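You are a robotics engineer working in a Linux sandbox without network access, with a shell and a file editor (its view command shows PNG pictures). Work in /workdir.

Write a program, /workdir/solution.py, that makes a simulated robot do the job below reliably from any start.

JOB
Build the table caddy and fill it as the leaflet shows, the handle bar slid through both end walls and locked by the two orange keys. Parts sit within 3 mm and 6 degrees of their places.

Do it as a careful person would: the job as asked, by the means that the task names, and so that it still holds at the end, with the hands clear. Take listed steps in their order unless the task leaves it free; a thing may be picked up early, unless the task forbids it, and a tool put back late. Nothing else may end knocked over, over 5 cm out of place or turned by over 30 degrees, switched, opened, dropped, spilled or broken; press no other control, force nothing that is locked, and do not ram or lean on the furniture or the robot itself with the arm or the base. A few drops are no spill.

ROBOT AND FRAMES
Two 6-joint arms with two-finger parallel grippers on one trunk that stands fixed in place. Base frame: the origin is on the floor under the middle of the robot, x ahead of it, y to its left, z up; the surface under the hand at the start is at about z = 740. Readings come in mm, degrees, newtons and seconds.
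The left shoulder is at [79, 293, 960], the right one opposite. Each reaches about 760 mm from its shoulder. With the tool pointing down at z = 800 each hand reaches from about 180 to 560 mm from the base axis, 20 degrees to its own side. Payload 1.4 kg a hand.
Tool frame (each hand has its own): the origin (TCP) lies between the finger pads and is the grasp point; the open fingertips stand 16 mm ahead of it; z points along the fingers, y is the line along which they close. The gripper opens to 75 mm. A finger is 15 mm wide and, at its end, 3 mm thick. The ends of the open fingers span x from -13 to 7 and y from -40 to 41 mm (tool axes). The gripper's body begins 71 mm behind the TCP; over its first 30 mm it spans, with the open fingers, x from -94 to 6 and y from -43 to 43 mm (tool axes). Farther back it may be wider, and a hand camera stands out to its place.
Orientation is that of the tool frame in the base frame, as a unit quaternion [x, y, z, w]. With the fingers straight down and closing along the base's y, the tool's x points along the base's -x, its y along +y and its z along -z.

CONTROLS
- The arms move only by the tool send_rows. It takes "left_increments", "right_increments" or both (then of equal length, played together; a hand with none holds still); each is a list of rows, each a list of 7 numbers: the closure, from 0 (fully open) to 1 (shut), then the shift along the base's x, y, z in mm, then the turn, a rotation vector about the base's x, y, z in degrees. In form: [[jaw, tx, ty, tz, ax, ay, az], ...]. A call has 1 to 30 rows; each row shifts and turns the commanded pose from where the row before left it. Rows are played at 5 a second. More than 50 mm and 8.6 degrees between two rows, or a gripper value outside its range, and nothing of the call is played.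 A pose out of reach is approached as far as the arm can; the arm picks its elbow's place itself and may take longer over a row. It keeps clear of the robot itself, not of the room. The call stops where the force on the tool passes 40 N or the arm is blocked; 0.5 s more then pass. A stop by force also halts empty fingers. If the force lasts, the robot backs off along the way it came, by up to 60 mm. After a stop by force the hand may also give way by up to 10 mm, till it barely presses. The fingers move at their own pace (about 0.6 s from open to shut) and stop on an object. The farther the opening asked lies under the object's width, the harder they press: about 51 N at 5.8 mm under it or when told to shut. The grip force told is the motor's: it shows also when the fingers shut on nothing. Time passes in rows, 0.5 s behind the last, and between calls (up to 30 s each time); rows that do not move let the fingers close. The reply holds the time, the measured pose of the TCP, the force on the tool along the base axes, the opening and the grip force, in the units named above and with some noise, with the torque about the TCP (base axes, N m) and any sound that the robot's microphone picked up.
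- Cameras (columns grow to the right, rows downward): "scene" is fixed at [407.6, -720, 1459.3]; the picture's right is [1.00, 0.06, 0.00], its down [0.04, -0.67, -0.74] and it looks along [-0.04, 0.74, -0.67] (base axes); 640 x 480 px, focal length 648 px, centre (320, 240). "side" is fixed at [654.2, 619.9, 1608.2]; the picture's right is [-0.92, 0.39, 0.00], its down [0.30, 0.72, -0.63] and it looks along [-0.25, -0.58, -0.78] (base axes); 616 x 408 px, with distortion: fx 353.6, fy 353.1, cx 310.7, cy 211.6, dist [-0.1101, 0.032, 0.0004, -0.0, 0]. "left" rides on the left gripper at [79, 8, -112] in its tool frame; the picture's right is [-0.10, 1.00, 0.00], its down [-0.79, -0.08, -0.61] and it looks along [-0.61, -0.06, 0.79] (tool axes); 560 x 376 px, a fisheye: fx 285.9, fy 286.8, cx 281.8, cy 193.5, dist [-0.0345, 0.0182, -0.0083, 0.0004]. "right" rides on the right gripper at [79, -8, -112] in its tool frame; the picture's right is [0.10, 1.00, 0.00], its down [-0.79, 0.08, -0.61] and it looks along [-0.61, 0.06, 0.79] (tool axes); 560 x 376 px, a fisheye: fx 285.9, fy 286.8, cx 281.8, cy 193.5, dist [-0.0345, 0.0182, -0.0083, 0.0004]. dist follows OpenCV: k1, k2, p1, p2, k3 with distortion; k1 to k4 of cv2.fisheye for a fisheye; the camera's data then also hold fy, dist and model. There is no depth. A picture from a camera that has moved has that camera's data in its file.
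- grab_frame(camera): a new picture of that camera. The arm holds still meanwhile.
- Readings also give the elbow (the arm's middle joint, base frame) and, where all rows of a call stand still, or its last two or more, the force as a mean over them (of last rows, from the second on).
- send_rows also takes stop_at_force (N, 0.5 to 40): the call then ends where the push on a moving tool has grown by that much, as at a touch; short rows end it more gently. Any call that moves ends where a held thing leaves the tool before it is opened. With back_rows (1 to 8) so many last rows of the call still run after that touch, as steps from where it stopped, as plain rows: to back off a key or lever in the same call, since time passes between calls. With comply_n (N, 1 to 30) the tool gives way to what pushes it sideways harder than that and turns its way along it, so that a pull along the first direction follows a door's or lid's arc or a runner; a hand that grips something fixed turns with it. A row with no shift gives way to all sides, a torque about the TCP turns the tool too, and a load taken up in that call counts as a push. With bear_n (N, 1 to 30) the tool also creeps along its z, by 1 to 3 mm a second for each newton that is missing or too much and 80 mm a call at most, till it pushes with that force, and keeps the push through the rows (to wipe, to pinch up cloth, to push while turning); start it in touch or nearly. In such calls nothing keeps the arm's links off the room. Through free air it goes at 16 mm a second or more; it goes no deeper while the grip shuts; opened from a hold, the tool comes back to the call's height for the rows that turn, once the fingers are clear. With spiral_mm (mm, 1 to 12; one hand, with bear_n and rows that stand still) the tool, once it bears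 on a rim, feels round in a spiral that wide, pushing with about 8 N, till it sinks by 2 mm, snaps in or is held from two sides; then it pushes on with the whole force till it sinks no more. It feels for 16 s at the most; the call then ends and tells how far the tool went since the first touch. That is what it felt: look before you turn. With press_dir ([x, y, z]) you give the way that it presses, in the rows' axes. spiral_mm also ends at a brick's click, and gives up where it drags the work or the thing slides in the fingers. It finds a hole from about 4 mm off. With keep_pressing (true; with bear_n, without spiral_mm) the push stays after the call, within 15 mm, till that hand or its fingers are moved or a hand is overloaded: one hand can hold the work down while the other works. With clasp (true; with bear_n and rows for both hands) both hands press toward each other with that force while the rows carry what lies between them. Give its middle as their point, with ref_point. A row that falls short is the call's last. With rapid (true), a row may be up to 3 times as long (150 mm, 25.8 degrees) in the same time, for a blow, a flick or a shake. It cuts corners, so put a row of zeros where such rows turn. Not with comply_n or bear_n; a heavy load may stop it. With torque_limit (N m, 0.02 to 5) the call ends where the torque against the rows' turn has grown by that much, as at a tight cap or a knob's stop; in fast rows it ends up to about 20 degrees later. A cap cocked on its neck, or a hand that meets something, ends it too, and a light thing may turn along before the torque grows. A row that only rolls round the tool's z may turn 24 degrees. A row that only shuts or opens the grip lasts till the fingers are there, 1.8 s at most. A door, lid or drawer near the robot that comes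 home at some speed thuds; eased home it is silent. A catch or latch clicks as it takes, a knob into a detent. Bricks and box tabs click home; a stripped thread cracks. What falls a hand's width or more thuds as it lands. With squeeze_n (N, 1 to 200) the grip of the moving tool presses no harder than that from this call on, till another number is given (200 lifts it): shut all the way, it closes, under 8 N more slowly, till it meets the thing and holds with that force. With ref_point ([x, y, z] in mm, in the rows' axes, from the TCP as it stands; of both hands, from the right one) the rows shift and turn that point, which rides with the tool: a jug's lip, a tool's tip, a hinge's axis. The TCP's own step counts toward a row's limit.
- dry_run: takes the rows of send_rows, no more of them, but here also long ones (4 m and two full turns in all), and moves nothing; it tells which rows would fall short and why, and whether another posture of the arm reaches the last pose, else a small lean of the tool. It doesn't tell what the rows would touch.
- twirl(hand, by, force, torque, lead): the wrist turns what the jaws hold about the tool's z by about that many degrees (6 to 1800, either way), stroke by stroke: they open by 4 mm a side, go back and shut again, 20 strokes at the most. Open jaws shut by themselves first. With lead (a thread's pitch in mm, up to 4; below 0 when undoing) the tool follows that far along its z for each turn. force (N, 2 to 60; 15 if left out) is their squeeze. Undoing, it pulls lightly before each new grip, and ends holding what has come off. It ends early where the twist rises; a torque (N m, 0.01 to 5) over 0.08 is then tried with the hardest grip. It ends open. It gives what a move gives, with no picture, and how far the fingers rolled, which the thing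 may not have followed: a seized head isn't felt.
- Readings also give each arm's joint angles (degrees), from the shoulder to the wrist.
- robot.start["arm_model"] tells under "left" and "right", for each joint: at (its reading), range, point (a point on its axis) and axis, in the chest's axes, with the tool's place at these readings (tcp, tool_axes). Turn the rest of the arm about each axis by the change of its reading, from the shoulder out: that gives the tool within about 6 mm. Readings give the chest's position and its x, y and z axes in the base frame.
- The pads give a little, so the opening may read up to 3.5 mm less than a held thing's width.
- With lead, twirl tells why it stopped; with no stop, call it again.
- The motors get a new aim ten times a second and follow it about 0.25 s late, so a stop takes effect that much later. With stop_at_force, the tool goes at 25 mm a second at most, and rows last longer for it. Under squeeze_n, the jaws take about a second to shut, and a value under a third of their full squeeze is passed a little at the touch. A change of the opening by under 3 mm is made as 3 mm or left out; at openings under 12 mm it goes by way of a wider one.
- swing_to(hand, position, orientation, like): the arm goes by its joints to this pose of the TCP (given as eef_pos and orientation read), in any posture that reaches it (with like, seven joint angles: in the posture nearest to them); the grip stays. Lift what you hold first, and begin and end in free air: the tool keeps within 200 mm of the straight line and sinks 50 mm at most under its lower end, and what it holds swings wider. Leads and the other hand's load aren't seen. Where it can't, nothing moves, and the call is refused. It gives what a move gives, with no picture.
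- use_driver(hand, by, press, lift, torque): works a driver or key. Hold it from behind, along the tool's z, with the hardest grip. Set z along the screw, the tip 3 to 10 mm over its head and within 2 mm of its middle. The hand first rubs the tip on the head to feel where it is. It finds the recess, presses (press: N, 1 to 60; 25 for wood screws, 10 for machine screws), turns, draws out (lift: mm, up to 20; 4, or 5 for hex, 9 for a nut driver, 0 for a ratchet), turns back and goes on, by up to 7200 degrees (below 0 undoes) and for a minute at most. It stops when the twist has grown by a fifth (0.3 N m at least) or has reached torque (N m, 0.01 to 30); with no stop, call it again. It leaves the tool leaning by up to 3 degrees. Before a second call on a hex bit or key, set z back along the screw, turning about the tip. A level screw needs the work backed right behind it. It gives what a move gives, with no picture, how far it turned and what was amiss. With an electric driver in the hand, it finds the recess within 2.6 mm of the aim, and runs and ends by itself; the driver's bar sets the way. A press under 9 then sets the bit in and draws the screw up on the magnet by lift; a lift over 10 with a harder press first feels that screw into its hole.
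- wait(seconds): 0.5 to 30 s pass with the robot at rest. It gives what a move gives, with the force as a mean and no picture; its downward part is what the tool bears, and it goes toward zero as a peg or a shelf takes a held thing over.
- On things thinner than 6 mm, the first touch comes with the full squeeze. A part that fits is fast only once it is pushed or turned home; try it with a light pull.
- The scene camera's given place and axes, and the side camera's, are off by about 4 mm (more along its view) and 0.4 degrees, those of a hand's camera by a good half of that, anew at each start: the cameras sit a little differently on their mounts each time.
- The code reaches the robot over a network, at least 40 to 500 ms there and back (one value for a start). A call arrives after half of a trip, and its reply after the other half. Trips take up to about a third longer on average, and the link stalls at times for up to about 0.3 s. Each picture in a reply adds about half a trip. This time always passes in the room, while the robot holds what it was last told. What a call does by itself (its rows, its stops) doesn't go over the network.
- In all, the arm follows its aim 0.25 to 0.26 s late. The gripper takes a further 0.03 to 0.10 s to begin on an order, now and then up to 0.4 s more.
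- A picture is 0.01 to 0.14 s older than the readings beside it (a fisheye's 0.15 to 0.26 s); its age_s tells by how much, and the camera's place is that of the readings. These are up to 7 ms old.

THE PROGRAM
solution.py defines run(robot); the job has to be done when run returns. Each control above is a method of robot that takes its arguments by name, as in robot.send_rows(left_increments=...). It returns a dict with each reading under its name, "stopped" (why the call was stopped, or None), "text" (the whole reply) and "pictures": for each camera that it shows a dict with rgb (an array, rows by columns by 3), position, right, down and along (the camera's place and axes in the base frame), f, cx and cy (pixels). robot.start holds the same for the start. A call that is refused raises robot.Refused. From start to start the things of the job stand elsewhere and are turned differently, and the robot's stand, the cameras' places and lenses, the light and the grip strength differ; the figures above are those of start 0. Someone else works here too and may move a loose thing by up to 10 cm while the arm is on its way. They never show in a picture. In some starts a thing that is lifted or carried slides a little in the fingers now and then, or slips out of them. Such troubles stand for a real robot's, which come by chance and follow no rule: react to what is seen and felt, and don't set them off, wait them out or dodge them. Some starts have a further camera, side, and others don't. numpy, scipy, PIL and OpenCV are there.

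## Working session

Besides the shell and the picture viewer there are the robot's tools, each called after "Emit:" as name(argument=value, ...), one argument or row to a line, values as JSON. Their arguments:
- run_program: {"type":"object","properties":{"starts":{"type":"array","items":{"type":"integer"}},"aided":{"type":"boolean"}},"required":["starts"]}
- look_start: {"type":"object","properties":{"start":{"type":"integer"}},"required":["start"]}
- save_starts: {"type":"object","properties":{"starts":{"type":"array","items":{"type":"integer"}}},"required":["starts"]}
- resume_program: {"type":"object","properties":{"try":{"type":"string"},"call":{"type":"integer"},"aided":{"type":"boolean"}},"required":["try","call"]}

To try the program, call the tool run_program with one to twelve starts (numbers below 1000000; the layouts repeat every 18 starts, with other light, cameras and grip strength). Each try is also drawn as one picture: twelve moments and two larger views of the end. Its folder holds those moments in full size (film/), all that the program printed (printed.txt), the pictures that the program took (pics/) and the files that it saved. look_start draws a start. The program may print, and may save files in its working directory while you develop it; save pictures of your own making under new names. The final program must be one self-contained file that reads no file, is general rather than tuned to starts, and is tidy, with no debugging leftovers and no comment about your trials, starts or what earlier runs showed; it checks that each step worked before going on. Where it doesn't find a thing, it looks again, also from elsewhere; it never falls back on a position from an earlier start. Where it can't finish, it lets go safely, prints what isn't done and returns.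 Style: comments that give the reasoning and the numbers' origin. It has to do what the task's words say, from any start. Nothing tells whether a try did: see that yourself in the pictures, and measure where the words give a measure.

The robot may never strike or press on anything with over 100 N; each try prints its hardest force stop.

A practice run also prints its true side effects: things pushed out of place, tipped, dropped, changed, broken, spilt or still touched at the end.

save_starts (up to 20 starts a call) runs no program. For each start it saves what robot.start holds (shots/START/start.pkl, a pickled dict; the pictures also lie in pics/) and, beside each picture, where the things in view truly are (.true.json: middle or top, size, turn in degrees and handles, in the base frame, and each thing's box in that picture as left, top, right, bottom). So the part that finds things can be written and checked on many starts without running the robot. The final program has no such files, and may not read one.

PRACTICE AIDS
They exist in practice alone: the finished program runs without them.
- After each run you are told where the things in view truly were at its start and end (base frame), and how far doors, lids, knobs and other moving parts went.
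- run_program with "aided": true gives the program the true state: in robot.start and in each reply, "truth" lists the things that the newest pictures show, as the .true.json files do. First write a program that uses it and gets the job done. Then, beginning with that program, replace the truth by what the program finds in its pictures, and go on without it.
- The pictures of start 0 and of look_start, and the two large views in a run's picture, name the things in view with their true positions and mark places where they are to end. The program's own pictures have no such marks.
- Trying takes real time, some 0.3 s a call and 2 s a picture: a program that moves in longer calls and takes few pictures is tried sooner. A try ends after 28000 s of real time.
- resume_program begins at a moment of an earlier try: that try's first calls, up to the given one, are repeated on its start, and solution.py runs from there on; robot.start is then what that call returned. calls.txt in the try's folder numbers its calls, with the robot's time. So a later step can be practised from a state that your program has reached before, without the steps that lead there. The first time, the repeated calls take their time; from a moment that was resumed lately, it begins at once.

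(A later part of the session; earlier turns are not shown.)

```bash
cd /workdir; grep -h -E "(salt|pepper) shaker (left|right)|(sauce|mustard) bottle (left|right)" runs/04[4567]*/log.txt | cut -c1-120 | awk '{print}' | head -100; grep -H SLID runs/04[4567]*/log.txt | cut -c1-150 | head -80
```

```text
[20 32s] salt shaker left [ 0.    0.   82.45] [ 0.  0. -1.]
[203 459s] salt shaker left [-1.11  1.11 82.33] [ 0.11 -0.11 -0.99]
[238 530s] pepper shaker left [ 0.    0.   82.45] [ 0.  0. -1.]
[272 602s] sauce bottle right [-1.55 -2.68 91.46] [ 0.15  0.27 -0.95]
[305 675s] sauce bottle right [-1.56  0.   91.83] [ 0.16  0.   -0.99]
[323 706s] mustard bottle left [-3.09  0.   91.46] [ 0.31  0.   -0.95]
[20 29s] salt shaker left [ 0.    0.   82.45] [ 0.  0. -1.]
[26 57s] salt shaker left [ 0.    0.   82.45] [ 0.  0. -1.]
[188 369s] salt shaker left [ 0.    0.   82.45] [ 0.  0. -1.]
[227 439s] pepper shaker left [ 0.    0.   82.45] [ 0.  0. -1.]
[261 498s] pepper shaker left [ 0.    0.   82.45] [ 0.  0. -1.]
[298 574s] sauce bottle left [-5.68 -1.52 90.04] [ 0.57  0.15 -0.81]
[333 639s] sauce bottle left [-1.51 -0.4  91.83] [ 0.15  0.04 -0.99]
[353 673s] sauce bottle left [-1.51 -0.4  91.83] [ 0.15  0.04 -0.99]
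[370 700s] mustard bottle left [-1.56  0.   91.83] [ 0.16  0.   -0.99]
[173 296s] salt shaker left [-5.68 -1.52 80.54] [ 0.57  0.15 -0.81]
[209 358s] salt shaker left [ 0.    0.   82.45] [ 0.  0. -1.]
[228 388s] pepper shaker left [ 0.    0.   82.45] [ 0.  0. -1.]
[267 447s] sauce bottle left [ 0.    0.   91.95] [ 0.  0. -1.]
[300 503s] mustard bottle left [ 0.    0.   91.95] [ 0.  0. -1.]
[181 356s] salt shaker right [-5.09 -2.94 80.54] [ 0.51  0.29 -0.81]
[221 415s] pepper shaker left [-1.51  0.4  82.33] [ 0.15 -0.04 -0.99]
[259 480s] sauce bottle left [-1.55  2.68 91.46] [ 0.15 -0.27 -0.95]
[293 535s] mustard bottle left [-3.09  0.   91.46] [ 0.31  0.   -0.95]
[151 266s] salt shaker left [ 0.    0.   82.45] [ 0.  0. -1.]
[183 322s] pepper shaker left [ 0.    0.   82.45] [ 0.  0. -1.]
[217 375s] sauce bottle left [ 1.51 -0.4  91.83] [-0.15  0.04 -0.99]
[254 439s] sauce bottle right [ 0.78  1.35 91.83] [-0.08 -0.14 -0.99]
[276 475s] mustard bottle left [-1.56  0.   91.83] [ 0.16  0.   -0.99]
[160 284s] salt shaker left [-1.51  0.4  82.33] [ 0.15 -0.04 -0.99]
[173 314s] salt shaker left [-1.51  0.4  82.33] [ 0.15 -0.04 -0.99]
[206 366s] pepper shaker left [ 0.    0.   82.45] [ 0.  0. -1.]
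[254 432s] sauce bottle left [-1.35  0.78 91.83] [ 0.14 -0.08 -0.99]
[292 494s] mustard bottle left [ 0.    0.   91.95] [ 0.  0. -1.]
[325 555s] mustard bottle left [ 0.    0.   91.95] [ 0.  0. -1.]
[224 370s] salt shaker left [ 1.35  0.78 82.33] [-0.14 -0.08 -0.99]
[262 435s] pepper shaker left [ 0.    0.   82.45] [ 0.  0. -1.]
[278 464s] pepper shaker left [ 0.    0.   82.45] [ 0.  0. -1.]
[294 488s] pepper shaker left [ 0.    0.   82.45] [ 0.  0. -1.]
[335 552s] sauce bottle left [-1.51 -0.4  91.83] [ 0.15  0.04 -0.99]
[369 611s] mustard bottle left [-2.68 -1.55 91.46] [ 0.27  0.15 -0.95]
[159 316s] salt shaker left [-5.68  1.52 80.54] [ 0.57 -0.15 -0.81]
[198 392s] pepper shaker left [-2.68 -1.55 81.96] [ 0.27  0.15 -0.95]
[234 464s] sauce bottle left [ 0.    0.   91.95] [ 0.  0. -1.]
[271 534s] mustard bottle left [-1.35 -0.78 91.83] [ 0.14  0.08 -0.99]
[20 25s] salt shaker left [ 1.35  0.78 82.33] [-0.14 -0.08 -0.99]
[38 75s] sauce bottle left [-1.11  1.11 91.83] [ 0.11 -0.11 -0.99]
[225 380s] salt shaker left [ 0.78 -1.35 82.33] [-0.08  0.14 -0.99]
[260 444s] salt shaker left [ 0.    0.   82.45] [ 0.  0. -1.]
[280 472s] pepper shaker left [ 0.    0.   82.45] [ 0.  0. -1.]
[321 530s] sauce bottle left [ 0.    1.56 91.83] [-0.   -0.16 -0.99]
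[360 595s] sauce bottle left [ 0.    0.   91.95] [ 0.  0. -1.]
[376 618s] mustard bottle left [ 0.    0.   91.95] [ 0.  0. -1.]
[20 29s] sauce bottle left [ 0.    0.   91.95] [ 0.  0. -1.]
[207 381s] salt shaker left [ 0.    0.   82.45] [ 0.  0. -1.]
[246 455s] salt shaker left [ 0.    0.   82.45] [ 0.  0. -1.]
[267 488s] pepper shaker left [-2.98  0.8  81.96] [ 0.3  -0.08 -0.95]
[305 551s] sauce bottle left [ 0.    0.   91.95] [ 0.  0. -1.]
[339 618s] sauce bottle left [ 0.    0.   91.95] [ 0.  0. -1.]
[356 645s] mustard bottle left [ 0.    0.   91.95] [ 0.  0. -1.]
[391 713s] mustard bottle left [ 0.    0.   91.95] [ 0.  0. -1.]
[185 331s] salt shaker left [ 0.    0.   82.45] [ 0.  0. -1.]
[225 401s] pepper shaker left [ 0.    0.   82.45] [ 0.  0. -1.]
[260 458s] pepper shaker left [ 0.    0.   82.45] [ 0.  0. -1.]
[279 487s] pepper shaker left [ 0.    0.   82.45] [ 0.  0. -1.]
[295 511s] sauce bottle left [-4.39  1.18 90.86] [ 0.44 -0.12 -0.89]
[333 573s] mustard bottle left [ 0.    0.   91.95] [ 0.  0. -1.]
[366 628s] mustard bottle left [ 0.    0.   91.95] [ 0.  0. -1.]
[20 28s] pepper shaker right [ 0.    0.   82.45] [ 0.  0. -1.]
[204 372s] salt shaker left [-4.54  0.   81.36] [ 0.45  0.   -0.89]
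[247 444s] pepper shaker right [-1.11 -1.11 82.33] [ 0.11  0.11 -0.99]
[285 510s] pepper shaker left [ 0.    0.   82.45] [ 0.  0. -1.]
[305 548s] pepper shaker left [ 0.    0.   82.45] [ 0.  0. -1.]
[321 578s] sauce bottle left [-1.51  0.4  91.83] [ 0.15 -0.04 -0.99]
[354 635s] mustard bottle left [-4.39 -1.18 90.86] [ 0.44  0.12 -0.89]
[420 749s] mustard bottle left [-1.51 -0.4  91.83] [ 0.15  0.04 -0.99]
[438 785s] mustard bottle left [-1.51 -0.4  91.83] [ 0.15  0.04 -0.99]
[452 816s] mustard bottle left [-1.51 -0.4  91.83] [ 0.15  0.04 -0.99]
[466 848s] mustard bottle left [-1.51 -0.4  91.83] [ 0.15  0.04 -0.99]
[479 878s] mustard bottle left [-1.51 -0.4  91.83] [ 0.15  0.04 -0.99]
[493 909s] mustard bottle left [-1.51 -0.4  91.83] [ 0.15  0.04 -0.99]
runs/045_start42/log.txt:[156 366s]    SLID [ 0.33  0.11  5.84  0.12 -0.92  0.05]
runs/045_start45/log.txt:[209 415s]    SLID [-1.83 -0.15 -1.72  0.17 -0.04 -0.02]
runs/045_start45/log.txt:[387 736s]    SLID [-3.67  0.52  1.05  0.08 -0.87  0.01]
runs/045_start48/log.txt:[292 493s]    SLID [-1.59  0.44  0.    0.21 -0.26 -0.02]
runs/045_start48/log.txt:[448 748s]    SLID [-0.4   0.01 -1.64  0.05 -0.13  0.07]
runs/045_start49/log.txt:[66 158s]    SLID [-1.51 -0.03 -0.38 -0.09 -1.62  0.05]
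runs/045_start49/log.txt:[129 263s]    SLID [ 0.45 -0.04 12.63 -0.04 -0.29  0.08]
runs/045_start49/log.txt:[245 461s]    SLID [2.71 0.07 0.15 0.11 0.91 0.02]
runs/045_start49/log.txt:[397 744s]    SLID [-2.91 -0.03  3.16  0.1   0.81  0.06]
runs/045_start49/log.txt:[440 814s]    SLID [ 1.74  0.03  0.39 -0.06  0.07 -0.31]
runs/046_start40/log.txt:[202 355s]    SLID [-0.83 -0.01 -1.81  0.03 -0.65  0.01]
runs/046_start40/log.txt:[293 511s]    SLID [-1.11  0.14 -2.13 -0.27  0.18 -0.04]
runs/046_start46/log.txt:[190 346s]    SLID [-3.52 -0.01 -1.49 -0.32 -0.07  0.01]
runs/046_start46/log.txt:[231 403s]    SLID [-4.07 -0.12  0.25  0.06  2.01  0.  ]
runs/046_start52/log.txt:[173 289s]    SLID [-0.9   0.01 10.78  0.05 -1.63 -0.01]
runs/046_start52/log.txt:[319 530s]    SLID [-6.26 -0.09 -0.15 -0.04  0.07 -0.02]
runs/046_start53/log.txt:[254 508s]    SLID [-2.15  0.06  0.11 -0.14 -0.74  0.  ]
runs/046_start53/log.txt:[389 767s]    SLID [-0.34  0.09  5.5   0.12 -0.21 -0.07]
runs/047_start41/log.txt:[253 433s]    SLID [-0.29  0.01 -1.63 -0.05 -0.57  0.01]
runs/047_start43/log.txt:[147 281s]    SLID [ 0.26  0.05 -1.61  0.06  0.16  0.18]
runs/047_start43/log.txt:[432 789s]    SLID [-0.32  0.05  1.56  0.05 -4.35 -0.15]
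runs/047_start44/log.txt:[201 370s]    SLID [ 2.15 -0.11 -0.82  0.28 -0.24 -0.03]
runs/047_start44/log.txt:[314 548s]    SLID [ 2.38  0.07  0.9  -0.14 -0.59 -0.  ]
runs/047_start47/log.txt:[224 415s]    SLID [ 1.69 -0.28  0.32  0.06  0.51 -0.  ]
runs/047_start47/log.txt:[368 666s]    SLID [  6.57   0.17   4.8    0.2  -10.88   0.04]
runs/047_start47/log.txt:[375 675s]    SLID [-2.1  -0.34 -1.85 -0.08 -0.89 -0.06]
```

```bash
cd /workdir; sed -n '/CHECKPOINT 354/,$p' runs/047_start47/log.txt | cut -c1-200 | head -70; sed -n '/^355/,/^400/p' runs/047_start47/moves.txt | cut -c1-200 | head -50; sed -n 353,372p runs/047_start47/calls.txt | cut -c1-250
```

```text
[354 635s] CHECKPOINT 354 sauce bottle
[354 635s] mustard bottle left [-4.39 -1.18 90.86] [ 0.44  0.12 -0.89]
[358 643s]   look l leftra:100 mustar:51 
[361 648s]   look l leftra:100 mustar:50 
[362 651s]    shut 29.9
[366 664s]   look r leftra:92 rightr:100 keyblo:94 base:97 tabbed:93 sidewa:86 crossd:78 pepper:54 sauceb:66 handle:92 key:95 mustar:28 
[366 664s]    refit mustard bottle 0.29 0.61
[368 666s]   look l rightr:91 keyblo:35 sidewa:28 tabbed:73 sidewa:81 crossd:15 endwal:65 endwal:68 pepper:51 sauceb:75 handle:90 mustar:19 
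[368 666s]    SLID [  6.57   0.17   4.8    0.2  -10.88   0.04]
[373 672s]   look r leftra:91 rightr:100 keyblo:96 base:98 tabbed:91 sidewa:79 crossd:77 pepper:52 sauceb:34 handle:92 key:95 mustar:38 
[373 672s]    refit mustard bottle 0.39 0.42
[373 672s]    refit mustard bottle 0.39 0.4
[375 675s]   look l rightr:97 keyblo:89 base:87 sidewa:53 tabbed:77 sidewa:45 endwal:64 endwal:72 pepper:45 sauceb:84 mustar:20 
[375 675s]    SLID [-2.1  -0.34 -1.85 -0.08 -0.89 -0.06]
[377 678s] gate 48 [-0.94 -0.28 52.09 -0.1   0.12  0.08] [ 1.19 -1.32 43.37 -0.17 -0.13 -0.2 ] F [-1.0, 0.4, 3.1]
[379 683s] TROUBLE the left hand ran into something F [-4.0, -1.9, 22.9]
[386 700s]   look r leftra:99 rightr:100 keyblo:98 base:100 tabbed:55 sidewa:60 crossd:95 endwal:97 pepper:88 sauceb:17 handle:88 key:100 mustar:4 
[386 700s]    refit mustard bottle 0.04 0.16
[386 700s]    refit mustard bottle 0.04 0.18
[388 703s]   look l rightr:81 keyblo:100 base:11 sidewa:3 tabbed:69 sidewa:0 endwal:56 pepper:25 sauceb:0 mustar:6 
[393 709s]   look r leftra:86 rightr:100 keyblo:98 base:99 sidewa:62 tabbed:77 sidewa:68 crossd:95 endwal:93 pepper:92 sauceb:2 handle:92 key:92 mustar:4 
[393 709s]    refit mustard bottle 0.04 0.07
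[393 709s]    refit mustard bottle 0.04 0.03
[395 712s]   look l rightr:90 keyblo:100 sidewa:9 tabbed:12 sidewa:28 endwal:54 pepper:51 sauceb:7 handle:86 mustar:19 
[399 718s] gate 48 [-0.58 -0.83 49.92  0.01  0.1   0.17] [-1.06 -1.28 43.12  0.07  0.06 -0.08] F [0.5, -0.3, 1.0]
[406 726s]    guess base [341.5  48.5 752. ] -142 0.56
[406 726s]    guess base [285.5  13.5 752. ] 30 0.23
[406 726s]   look r leftra:72 rightr:100 keyblo:100 base:100 sidewa:11 tabbed:38 sidewa:6 crossd:2 endwal:96 saltsh:0 pepper:30 sauceb:3 handle:92 key:91 mustar:18 
[406 726s]    refit mustard bottle 0.19 0.18
[406 726s]    refit mustard bottle 0.19 0.05
[408 730s]   look l rightr:90 keyblo:98 sidewa:3 tabbed:0 sidewa:33 crossd:17 endwal:61 saltsh:91 pepper:31 sauceb:0 handle:72 key:34 mustar:12 
[409 734s] down [-1.81  0.75  1.66 -0.16 -0.37  0.04] F [-2.0, -1.4, 2.7]
[410 736s] down [-1.12  0.89  1.66 -0.07 -0.35 -0.01] F [0.1, -1.4, 2.1]
[411 737s] down [-1.34  1.02  1.64 -0.03 -0.29  0.01] F [1.1, -1.0, 2.5]
[412 738s] down [-1.18  0.98  1.72  0.01 -0.23 -0.05] F [0.5, -1.3, 1.6]
[413 740s] down [-1.33  1.03  1.62  0.   -0.23 -0.04] F [0.8, -1.1, 2.0]
[414 741s] down [-1.49  1.11  1.8   0.05 -0.14 -0.05] F [-0.2, -0.7, 1.2]
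[418 746s]   look l rightr:88 keyblo:100 base:80 sidewa:12 tabbed:34 sidewa:15 crossd:48 endwal:73 endwal:79 saltsh:9 pepper:55 sauceb:0 handle:71 key:90 mustar:0 
[420 749s]   look r leftra:82 rightr:100 keyblo:98 base:77 sidewa:79 tabbed:84 sidewa:62 crossd:90 endwal:96 saltsh:12 pepper:79 sauceb:0 handle:92 key:90 mustar:3 
[420 749s] checked mustard bottle [-1.49  1.11  0.    0.    0.    0.  ]
[420 749s] TRIM
[420 749s] mustard bottle left [-1.51 -0.4  91.83] [ 0.15  0.04 -0.99]
[424 755s]   look l rightr:100 base:45 sidewa:31 tabbed:54 sidewa:29 crossd:80 endwal:51 endwal:67 saltsh:6 pepper:45 sauceb:2 handle:100 mustar:6 
[429 762s]   look l rightr:99 base:45 sidewa:18 tabbed:46 sidewa:10 crossd:77 endwal:53 endwal:76 saltsh:0 pepper:37 sauceb:0 handle:100 mustar:1 
[433 772s]    shut 0.0
[433 772s] TROUBLE missed the mustard bottle
[438 785s] mustard bottle left [-1.51 -0.4  91.83] [ 0.15  0.04 -0.99]
[442 793s]   look l rightr:98 base:45 sidewa:30 tabbed:63 sidewa:28 crossd:71 endwal:68 endwal:71 saltsh:0 pepper:58 sauceb:0 handle:93 mustar:6 
[446 799s]   look l rightr:100 base:46 sidewa:21 tabbed:53 sidewa:12 crossd:69 endwal:66 endwal:75 saltsh:0 pepper:33 sauceb:0 handle:75 mustar:3 
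[447 805s]    shut 0.3
[447 805s] TROUBLE missed the mustard bottle
[452 816s] mustard bottle left [-1.51 -0.4  91.83] [ 0.15  0.04 -0.99]
[456 824s]   look l rightr:96 base:48 sidewa:28 tabbed:60 sidewa:30 crossd:80 endwal:64 endwal:68 saltsh:0 pepper:66 sauceb:0 handle:80 mustar:4 
[460 830s]   look l rightr:99 base:43 sidewa:22 tabbed:51 sidewa:13 crossd:75 endwal:65 endwal:73 saltsh:0 pepper:27 sauceb:0 mustar:3 
[461 836s]    shut 0.0
[461 836s] TROUBLE missed the mustard bottle
[466 848s] mustard bottle left [-1.51 -0.4  91.83] [ 0.15  0.04 -0.99]
[470 855s]   look l rightr:97 base:51 sidewa:26 tabbed:54 sidewa:28 crossd:73 endwal:70 endwal:71 saltsh:0 pepper:42 sauceb:0 handle:81 mustar:9 
[473 860s]   look l rightr:100 base:51 sidewa:21 tabbed:49 sidewa:12 crossd:76 endwal:63 endwal:72 saltsh:0 pepper:29 sauceb:0 handle:100 mustar:3 
[474 866s]    shut 0.0
[474 866s] TROUBLE missed the mustard bottle
[479 878s] mustard bottle left [-1.51 -0.4  91.83] [ 0.15  0.04 -0.99]
[483 885s]   look l rightr:96 base:50 sidewa:25 tabbed:58 sidewa:28 crossd:74 endwal:70 endwal:71 saltsh:0 pepper:51 sauceb:0 handle:86 mustar:9 
[486 890s]   look l rightr:99 base:46 sidewa:20 tabbed:50 sidewa:12 crossd:67 endwal:65 endwal:76 saltsh:0 pepper:32 sauceb:0 handle:100 mustar:3 
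[488 897s]    shut 0.3
[488 897s] TROUBLE missed the mustard bottle
[493 909s] mustard bottle left [-1.51 -0.4  91.83] [ 0.15  0.04 -0.99]
[497 916s]   look l rightr:98 base:52 sidewa:22 tabbed:54 sidewa:31 crossd:73 endwal:64 endwal:70 saltsh:0 pepper:45 sauceb:0 handle:93 mustar:6 
[500 922s]   look l rightr:100 base:46 sidewa:20 tabbed:50 sidewa:12 crossd:72 endwal:68 endwal:75 saltsh:0 pepper:32 sauceb:0 handle:87 mustar:3 
[502 928s]    shut 0.0
353 634.6 s wait
354 634.8 s grab_frame
355 636.7 s send_rows
356 641.9 s send_rows
357 643.1 s wait
358 643.3 s grab_frame
359 646.4 s send_rows
360 647.6 s wait
361 647.8 s grab_frame
362 651.2 s send_rows
363 653.3 s send_rows
364 660.8 s send_rows
365 663.8 s wait
366 664.0 s grab_frame
367 665.9 s wait
368 666.1 s grab_frame
369 669.0 s send_rows
370 670.1 s send_rows
371 671.3 s send_rows
372 672.5 s wait
```

```bash
cd /workdir; ls runs/047_start47/ov | sort -n | tr '\n' ' ' | tail -c 400; cat tmp/pp.py; cat tmp/pp4.py; cat dev/harness.py
```

```text
269.png 271.png 276.png 278.png 283.png 285.png 291.png 294.png 303.png 305.png 309.png 312.png 319.png 321.png 325.png 328.png 334.png 336.png 339.png 341.png 345.png 347.png 352.png 354.png 358.png 361.png 366.png 368.png 373.png 375.png 386.png 388.png 393.png 395.png 406.png 408.png 418.png 420.png 424.png 429.png 442.png 446.png 456.png 460.png 470.png 473.png 483.png 486.png 497.png 500.png """bottle fits in the pictures before each grasp, for variants of seek()"""
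import sys,glob,json,pickle,copy,inspect,textwrap; sys.path[:0]=['/workdir/dev','/workdir/tmp']
from harness import *
import s20_view
from wb import load
src=textwrap.dedent(inspect.getsource(View.seek))
def variant(*pairs):
    s=src
    for a,b in zip(pairs[::2],pairs[1::2]): assert a in s; s=s.replace(a,b)
    d=dict(vars(s20_view)); exec(s,d); return d['seek']
OUT='outer = np.minimum(match[:, 7:-1], match[:, 8:]) * (paint != WHITE)'
V=dict(now=View.seek,
  off=variant('(paint != WHITE)\n','(paint != WHITE) * (paint != BLACK)\n'),
  rel=variant(OUT,OUT+'\n    light = colour[..., 1] + 0.02\n    outer *= np.where(paint == BLACK, soft(light[:, 7:-1] / light[:, 1:-7], 1.3, 1.1), 1)'))
def cases(run):
    L=open(run+'/log.txt').read().split('\n'); calls=open(run+'/calls.txt').read().split('\n')
    pics=sorted(glob.glob(run+'/pics/*.json'),key=lambda f:int(f.split('/')[-1].split('_')[0]))
    grabs=[int(c.split()[0]) for c in calls if 'grab_frame' in c]
    pics=[p for p in pics if not p.split('/')[-1].startswith('000')]
    assert len(pics)==len(grabs),(len(pics),len(grabs))
    return L,dict(zip(grabs,pics))
if __name__=='__main__':
  res={k:[] for k in V}
  for run in sys.argv[1:]:
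    try: L,P=cases(run)
    except AssertionError as e: print(run,'skip',e); continue
    ck=[int(l.split()[3]) for l in L if 'CHECKPOINT' in l and 'salt' in l][0]
    on=False; first={s:View(load(run+'/pics/000_%s.png'%s)) for s in('left','right')}
    for l in L:
        if 'CHECKPOINT %d'%ck in l: on=True
        if on and ' shut ' in l: break
        if not(on and ' look ' in l): continue
        n=int(l[1:].split()[0]); side={'l':'left','r':'right'}[l.split()[3]]
        f=[P[k] for k in (n,n-1,n-2) if k in P and side in P[k]][0]; pic=load(f[:-5]+'.png'); v0=View(pic,first[side]); row=[]
        for k,fn in V.items():
            View.seek=fn; got=[]
            for rep in range(4):
                w,_=pickle.load(open(run+'/ck/%d.pk'%ck,'rb')); h=w.hands[side=='right']; p=w.bottles[1]
                h.q=h.chain.solve(v0.told@inv(h.camera.anchor)); h.arm.read(h.q); h.tool.attach(h.arm,np.eye(4),free(.15,.08)); h.opening=54
                p0=p.pose(); p.attach(None,shifted(p0,np.r_[np.random.default_rng(rep).normal(0,2,2),0]),flat(2.5,0))
                v=copy.copy(v0); v.shown={}; v.camera=h.camera; v.pose=h.camera.pose()
                sup=w.belief.fit(v,v.camera,[t for t in w.things if t.known()],w.occluders)
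                got.append([sup.get(p,np.nan),*(p.pose()-p0)[:2,3]])
            g=np.array(got); row.append('%s %.2f %s sd %.1f'%(k,g[:,0].mean(),np.round(g[:,1:].mean(0),1),np.linalg.norm(g[:,1:].std(0)))); res[k].append([g[:,0].mean(),np.linalg.norm(g[:,1:].mean(0)),np.linalg.norm(g[:,1:].std(0))])
        print(run[-10:],n,' | '.join(row),flush=True)
  for k in V: print(k,np.nanmean(res[k],0))
import sys,glob,json,pickle,copy; sys.path[:0]=['/workdir/dev','/workdir/tmp']
from harness import *
from wb import load
exec(open('/workdir/tmp/pp.py').read().split('def cases')[1].split("if __name__")[0].join(['def cases','']))
res={0:[],1:[]}
for run in sys.argv[1:]:
    L,P=cases(run)
    ck=[int(l.split()[3]) for l in L if 'CHECKPOINT' in l and 'salt' in l][0]
    on=False; first={s:View(load(run+'/pics/000_%s.png'%s)) for s in('left','right')}
    for l in L:
        if 'CHECKPOINT %d'%ck in l: on=True
        if on and ' shut ' in l: break
        if not(on and ' look ' in l): continue
        n=int(l[1:].split()[0]); side={'l':'left','r':'right'}[l.split()[3]]
        f=[P[k] for k in (n,n-1,n-2) if k in P and side in P[k]][0]; v0=View(load(f[:-5]+'.png'),first[side]); row=[]
        for which in (0,1):
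          for rep in range(6):
            w,_=pickle.load(open(run+'/ck/%d.pk'%ck,'rb')); h=w.hands[side=='right']; p=w.bottles[1]
            h.q=h.chain.solve(v0.told@inv(h.camera.anchor)); h.arm.read(h.q); h.tool.attach(h.arm,np.eye(4),free(.15,.08)); h.opening=54
            p0=p.pose(); d=(20,50)[rep%2]; p=w.bottles[which]; p.attach(None,shifted(p0,np.r_[d*np.cos(rep+.5),d*np.sin(rep+.5),0]),flat(1.5,0))
            if which==0: w.bottles[1].anchor=None
            v=copy.copy(v0); v.shown={}; v.camera=h.camera; v.pose=h.camera.pose()
            sup=w.belief.fit(v,v.camera,[t for t in w.things if t.known()],w.occluders)
            if v.shown.get(p,0)>30: res[which].append(sup[p])
for k in res: print(('salt','pepper')[k],len(res[k]),np.percentile(res[k],[50,75,90,97,100]),np.mean(np.array(res[k])>.3))
"""dev only: logging, overlays, checkpoints, truth-based start"""
import sys,os,re,time,pickle,traceback
sys.path[:0]=['/workdir/dev','/workdir/tmp']
from s85_build import *
import s85_build as B
import tools as TL
from truth import SH,truth
np.set_printoptions(precision=2,suppress=True,linewidth=200,legacy='1.25')
class G: n=0; t=0; pic=0; last=None; t0=time.time(); log=None; truth=None; shop=None
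def log(*a):
    if G.log is None: G.log=open('log.txt','a')
    print('[%d %.0fs]'%(G.n,G.t),*a,file=G.log,flush=True)
class Proxy:
    def __init__(s,r): s.r=r; s.start=r.start; s.Refused=r.Refused
    def __getattr__(s,k):
        f=getattr(s.r,k)
        def g(**kw):
            rep=f(**kw); G.n+=1; G.t=rep.get('t',G.t); G.last=rep
            if rep.get('truth'): G.truth=rep['truth']
            if rep.get('stopped'): log('STOPPED',rep['stopped'])
            for key in rep:
                if 'reach' in key or 'sound' in key or 'hear' in key: log(key,rep[key])
            return rep
        return g
def start_no(): return int(re.search(r'start(\d+)',os.getcwd()).group(1))
def snap(v,text=''):
    os.makedirs('ov',exist_ok=True); TL.save('ov/%03d.png'%G.n,TL.draw(v,2,text='%d %s'%(G.n,text)))
def short(sup): return ' '.join('%s:%d'%(t.name.replace(' ','')[:6],100*u) for t,u in sup.items())
_look=Scout.look
def look(self,hand,*a,**k):
    sup=_look(self,hand,*a,**k); log('  look',hand.side[0],short(sup),errors(self)); snap(self.view,hand.side); return sup
Scout.look=look
def errors(w):
    """truth minus belief of the held part, against the base"""
    def cen(p): return put(p.pose()@p.shape.axes,p.shape.box.mean(0))
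    def tru(p):
        c=[t for t in G.truth or [] if p.name in t['name']]
        return min(c,key=lambda t:np.linalg.norm(t['centre']-cen(p))) if c else None
    out=''
    for h in w.hands:
        p=h.load
        if p is not None and tru(p) and tru(w.base):
            out+='| ERR %s %s tilt %s/%.0f'%(p.name,np.round(np.array(tru(p)['centre'])-tru(w.base)['centre']-cen(p)+cen(w.base),1),tru(p).get('tilt'),np.degrees(np.arccos(min(1,p.pose()[2,2]))))
    return out
def checkpoint(shop,name=''):
    r=shop.robot; shop.robot=None
    for h in shop.hands: h.robot=None
    v=shop.__dict__.pop('view',None)
    for h in shop.hands: h.lens.__dict__.update(source=None,raw=None,image=None,match=None,warm=None,cool=None,bright=None)
    os.makedirs('ck',exist_ok=True); pickle.dump((shop,G.n),open('ck/%d.pk'%G.n,'wb')); log('CHECKPOINT',G.n,name)
    shop.robot=r; shop.view=v
    for h in shop.hands: h.robot=r
def restore(robot,f):
    shop,G.n=pickle.load(open(f,'rb')); shop.robot=robot
    for h in shop.hands: h.robot=robot
    for p in shop.things:
        if isinstance(p,Part) and not hasattr(p,'home'): p.home=(p.parent,p.anchor) if p.parent in(shop.left_rack,shop.right_rack,shop.key_block) else None
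    for p in shop.things:
        if isinstance(p,Part) and not hasattr(p,'slants'):
            new=end_wall(Belief()) if p in shop.ends else None
            p.slants=new.slants if new else [] if p.width>6 else [(4,2),(7,3.5),(10,9)]
            if new: p.opening,p.lift=new.opening,new.lift
    for p in shop.things:
        if isinstance(p,Part) and not hasattr(p,'webs'): p.webs=[]
    for h in shop.hands:
        h.__dict__.setdefault('pinching',False)
        if not hasattr(h.lens,'white'):
            from wb import load
            h.lens.white=View(load(os.path.dirname(f)+'/../pics/000_%s.png'%h.side)).white
    return shop
def truth_init(w,s):
    dx,dy=SH[s%18]; T=truth(s)
    w.left_rack.attach(None,level(470+dx,250+dy,758,-90),flat(2,.5)); w.right_rack.attach(None,level(470+dx,-155+dy,758,-90),flat(2,.5)); w.key_block.attach(None,level(385+dx,-295+dy,764,-90),flat(2,.5))
    for p,y in zip(w.walls,(-45,0,45)): p.stand_in(w.left_rack,level(0,y,0))
    for p,y in zip([w.cross]+w.ends,(-45,0,45)): p.stand_in(w.right_rack,level(0,y,-12))
    for p,y in zip(w.keys,(-22,22)): p.stand_in(w.key_block,level(0,y,0))
    t=T['caddy base']; w.base.attach(None,level(*t[:2],752,t[3]),flat(2,1)); t=T['handle bar']; w.bar.attach(None,level(*t),flat(2,1)); w.cradle.attach(None,level(*t),EXACT)
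    for p in w.bottles: p.attach(None,level(*T[p.name][:2],740),flat(2,0))
def true(*names):
    return ' '.join('%s %s y%s t%s;'%(t['name'],np.int32(t['centre']),t['yaw'],t.get('tilt')) for t in G.truth or [] if any(n in t['name'] for n in names))
def main(body):
    def run(robot):
        try: body(Proxy(robot))
        except Exception:
            log(traceback.format_exc())
            if G.shop: checkpoint(G.shop,'failure')
        log('real %.0f s'%(time.time()-G.t0))
    return run
def note(self,*a): G.shop=self; log(*a,*['F %s'%G.last[s+'_contact_force'] for s in ('left','right') if G.last and s+'_contact_force' in G.last and self.hands[s=='right'].load])
Workshop.note=note
def audit():
    """true places in the true base's axes"""
    T={}
    b=[t for t in G.truth or [] if 'caddy base' in t['name']]
    if not b: return ''
    B=level(*b[0]['centre'],b[0]['yaw'])
    return ' '.join('%s %s;'%(t['name'][:6],np.round(put(inv(B),t['centre']),0).astype(int).tolist()) for t in G.truth if t is not b[0] and np.abs(put(inv(B),t['centre'])[:2]).max()<75)
def mark(self,name): G.shop=self; log('TRUE',true('base',name),audit() if name=='key' else ''); checkpoint(self,name)
Workshop.mark=mark

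def trail(self,way,goal,pressed,ran):
    miss=goal-self.q; cart=np.concatenate(gap(*self.chain.place(np.array([self.q,goal]))[0]))
    with open('moves.txt','a') as f: print(G.n,self.side[0],int(pressed),int(ran),int(self.load is not None),*np.round(np.r_[way,miss,cart,STICTION,self.q,self.force],3),file=f)
Hand.trail=trail

def keep(self,views):
    """pictures for offline work on fallen parts"""
    checkpoint(self,'views')
    pickle.dump(([dict(pic=v.source,readings={k:x for k,x in v.readings.items() if k not in('pictures','truth')},name=[k for k,c in self.cameras.items() if c is v.camera][0]) for v in views],G.truth),open('ck/views%d.pk'%G.n,'wb'))
    log('TRUTH',true(*[t.name for t in self.things if not t.known()]))
Workshop.keep=keep
_init=View.__init__
def init(self,picture,*a): _init(self,picture,*a); self.source=picture
View.__init__=init

# ---- deliberate drops, to practise the recovery
class D: armed=None; rng=np.random.default_rng(0)
_send=Hand.send
def send(self,aims,**k):
    if D.armed and self.load is not None and sys._getframe(2).f_code.co_name=='travel':
        D.armed=None; n=int(D.rng.uniform(0.15,0.85)*len(aims)); log('DROP',self.load.name,'row',n,'of',len(aims))
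        r=self.robot; count=[0]
        class P:
            def send_rows(s,**kw):
                rows=kw[self.side+'_increments']
                for row in rows:
                    count[0]+=1
                    if n<count[0]<=n+3: row[0]=round(1-(self.span+8)/WIDE,2)
                return r.send_rows(**kw)
        self.robot=P()
        try: return _send(self,aims[:n+2],**k)
        finally: self.robot=r
    return _send(self,aims,**k)
Hand.send=send
def versus(w,p):
    c=put(p.pose()@p.shape.axes,p.shape.box.mean(0)); T=[t for t in G.truth or [] if p.name in t['name']]
    if not T: return 'no truth'
    t=min(T,key=lambda t:np.linalg.norm(t['centre']-c))
    return 'belief %s tilt %.0f | truth %s yaw %s tilt %s'%(np.round(c,1),np.degrees(np.arccos(np.clip(p.pose()[2,2],-1,1))),t['centre'],t['yaw'],t.get('tilt'))
_rec=Scout.recover
def recover(self,thing):
    _rec(self,thing); log('FOUND',thing.name,versus(self,thing))
Scout.recover=recover
```

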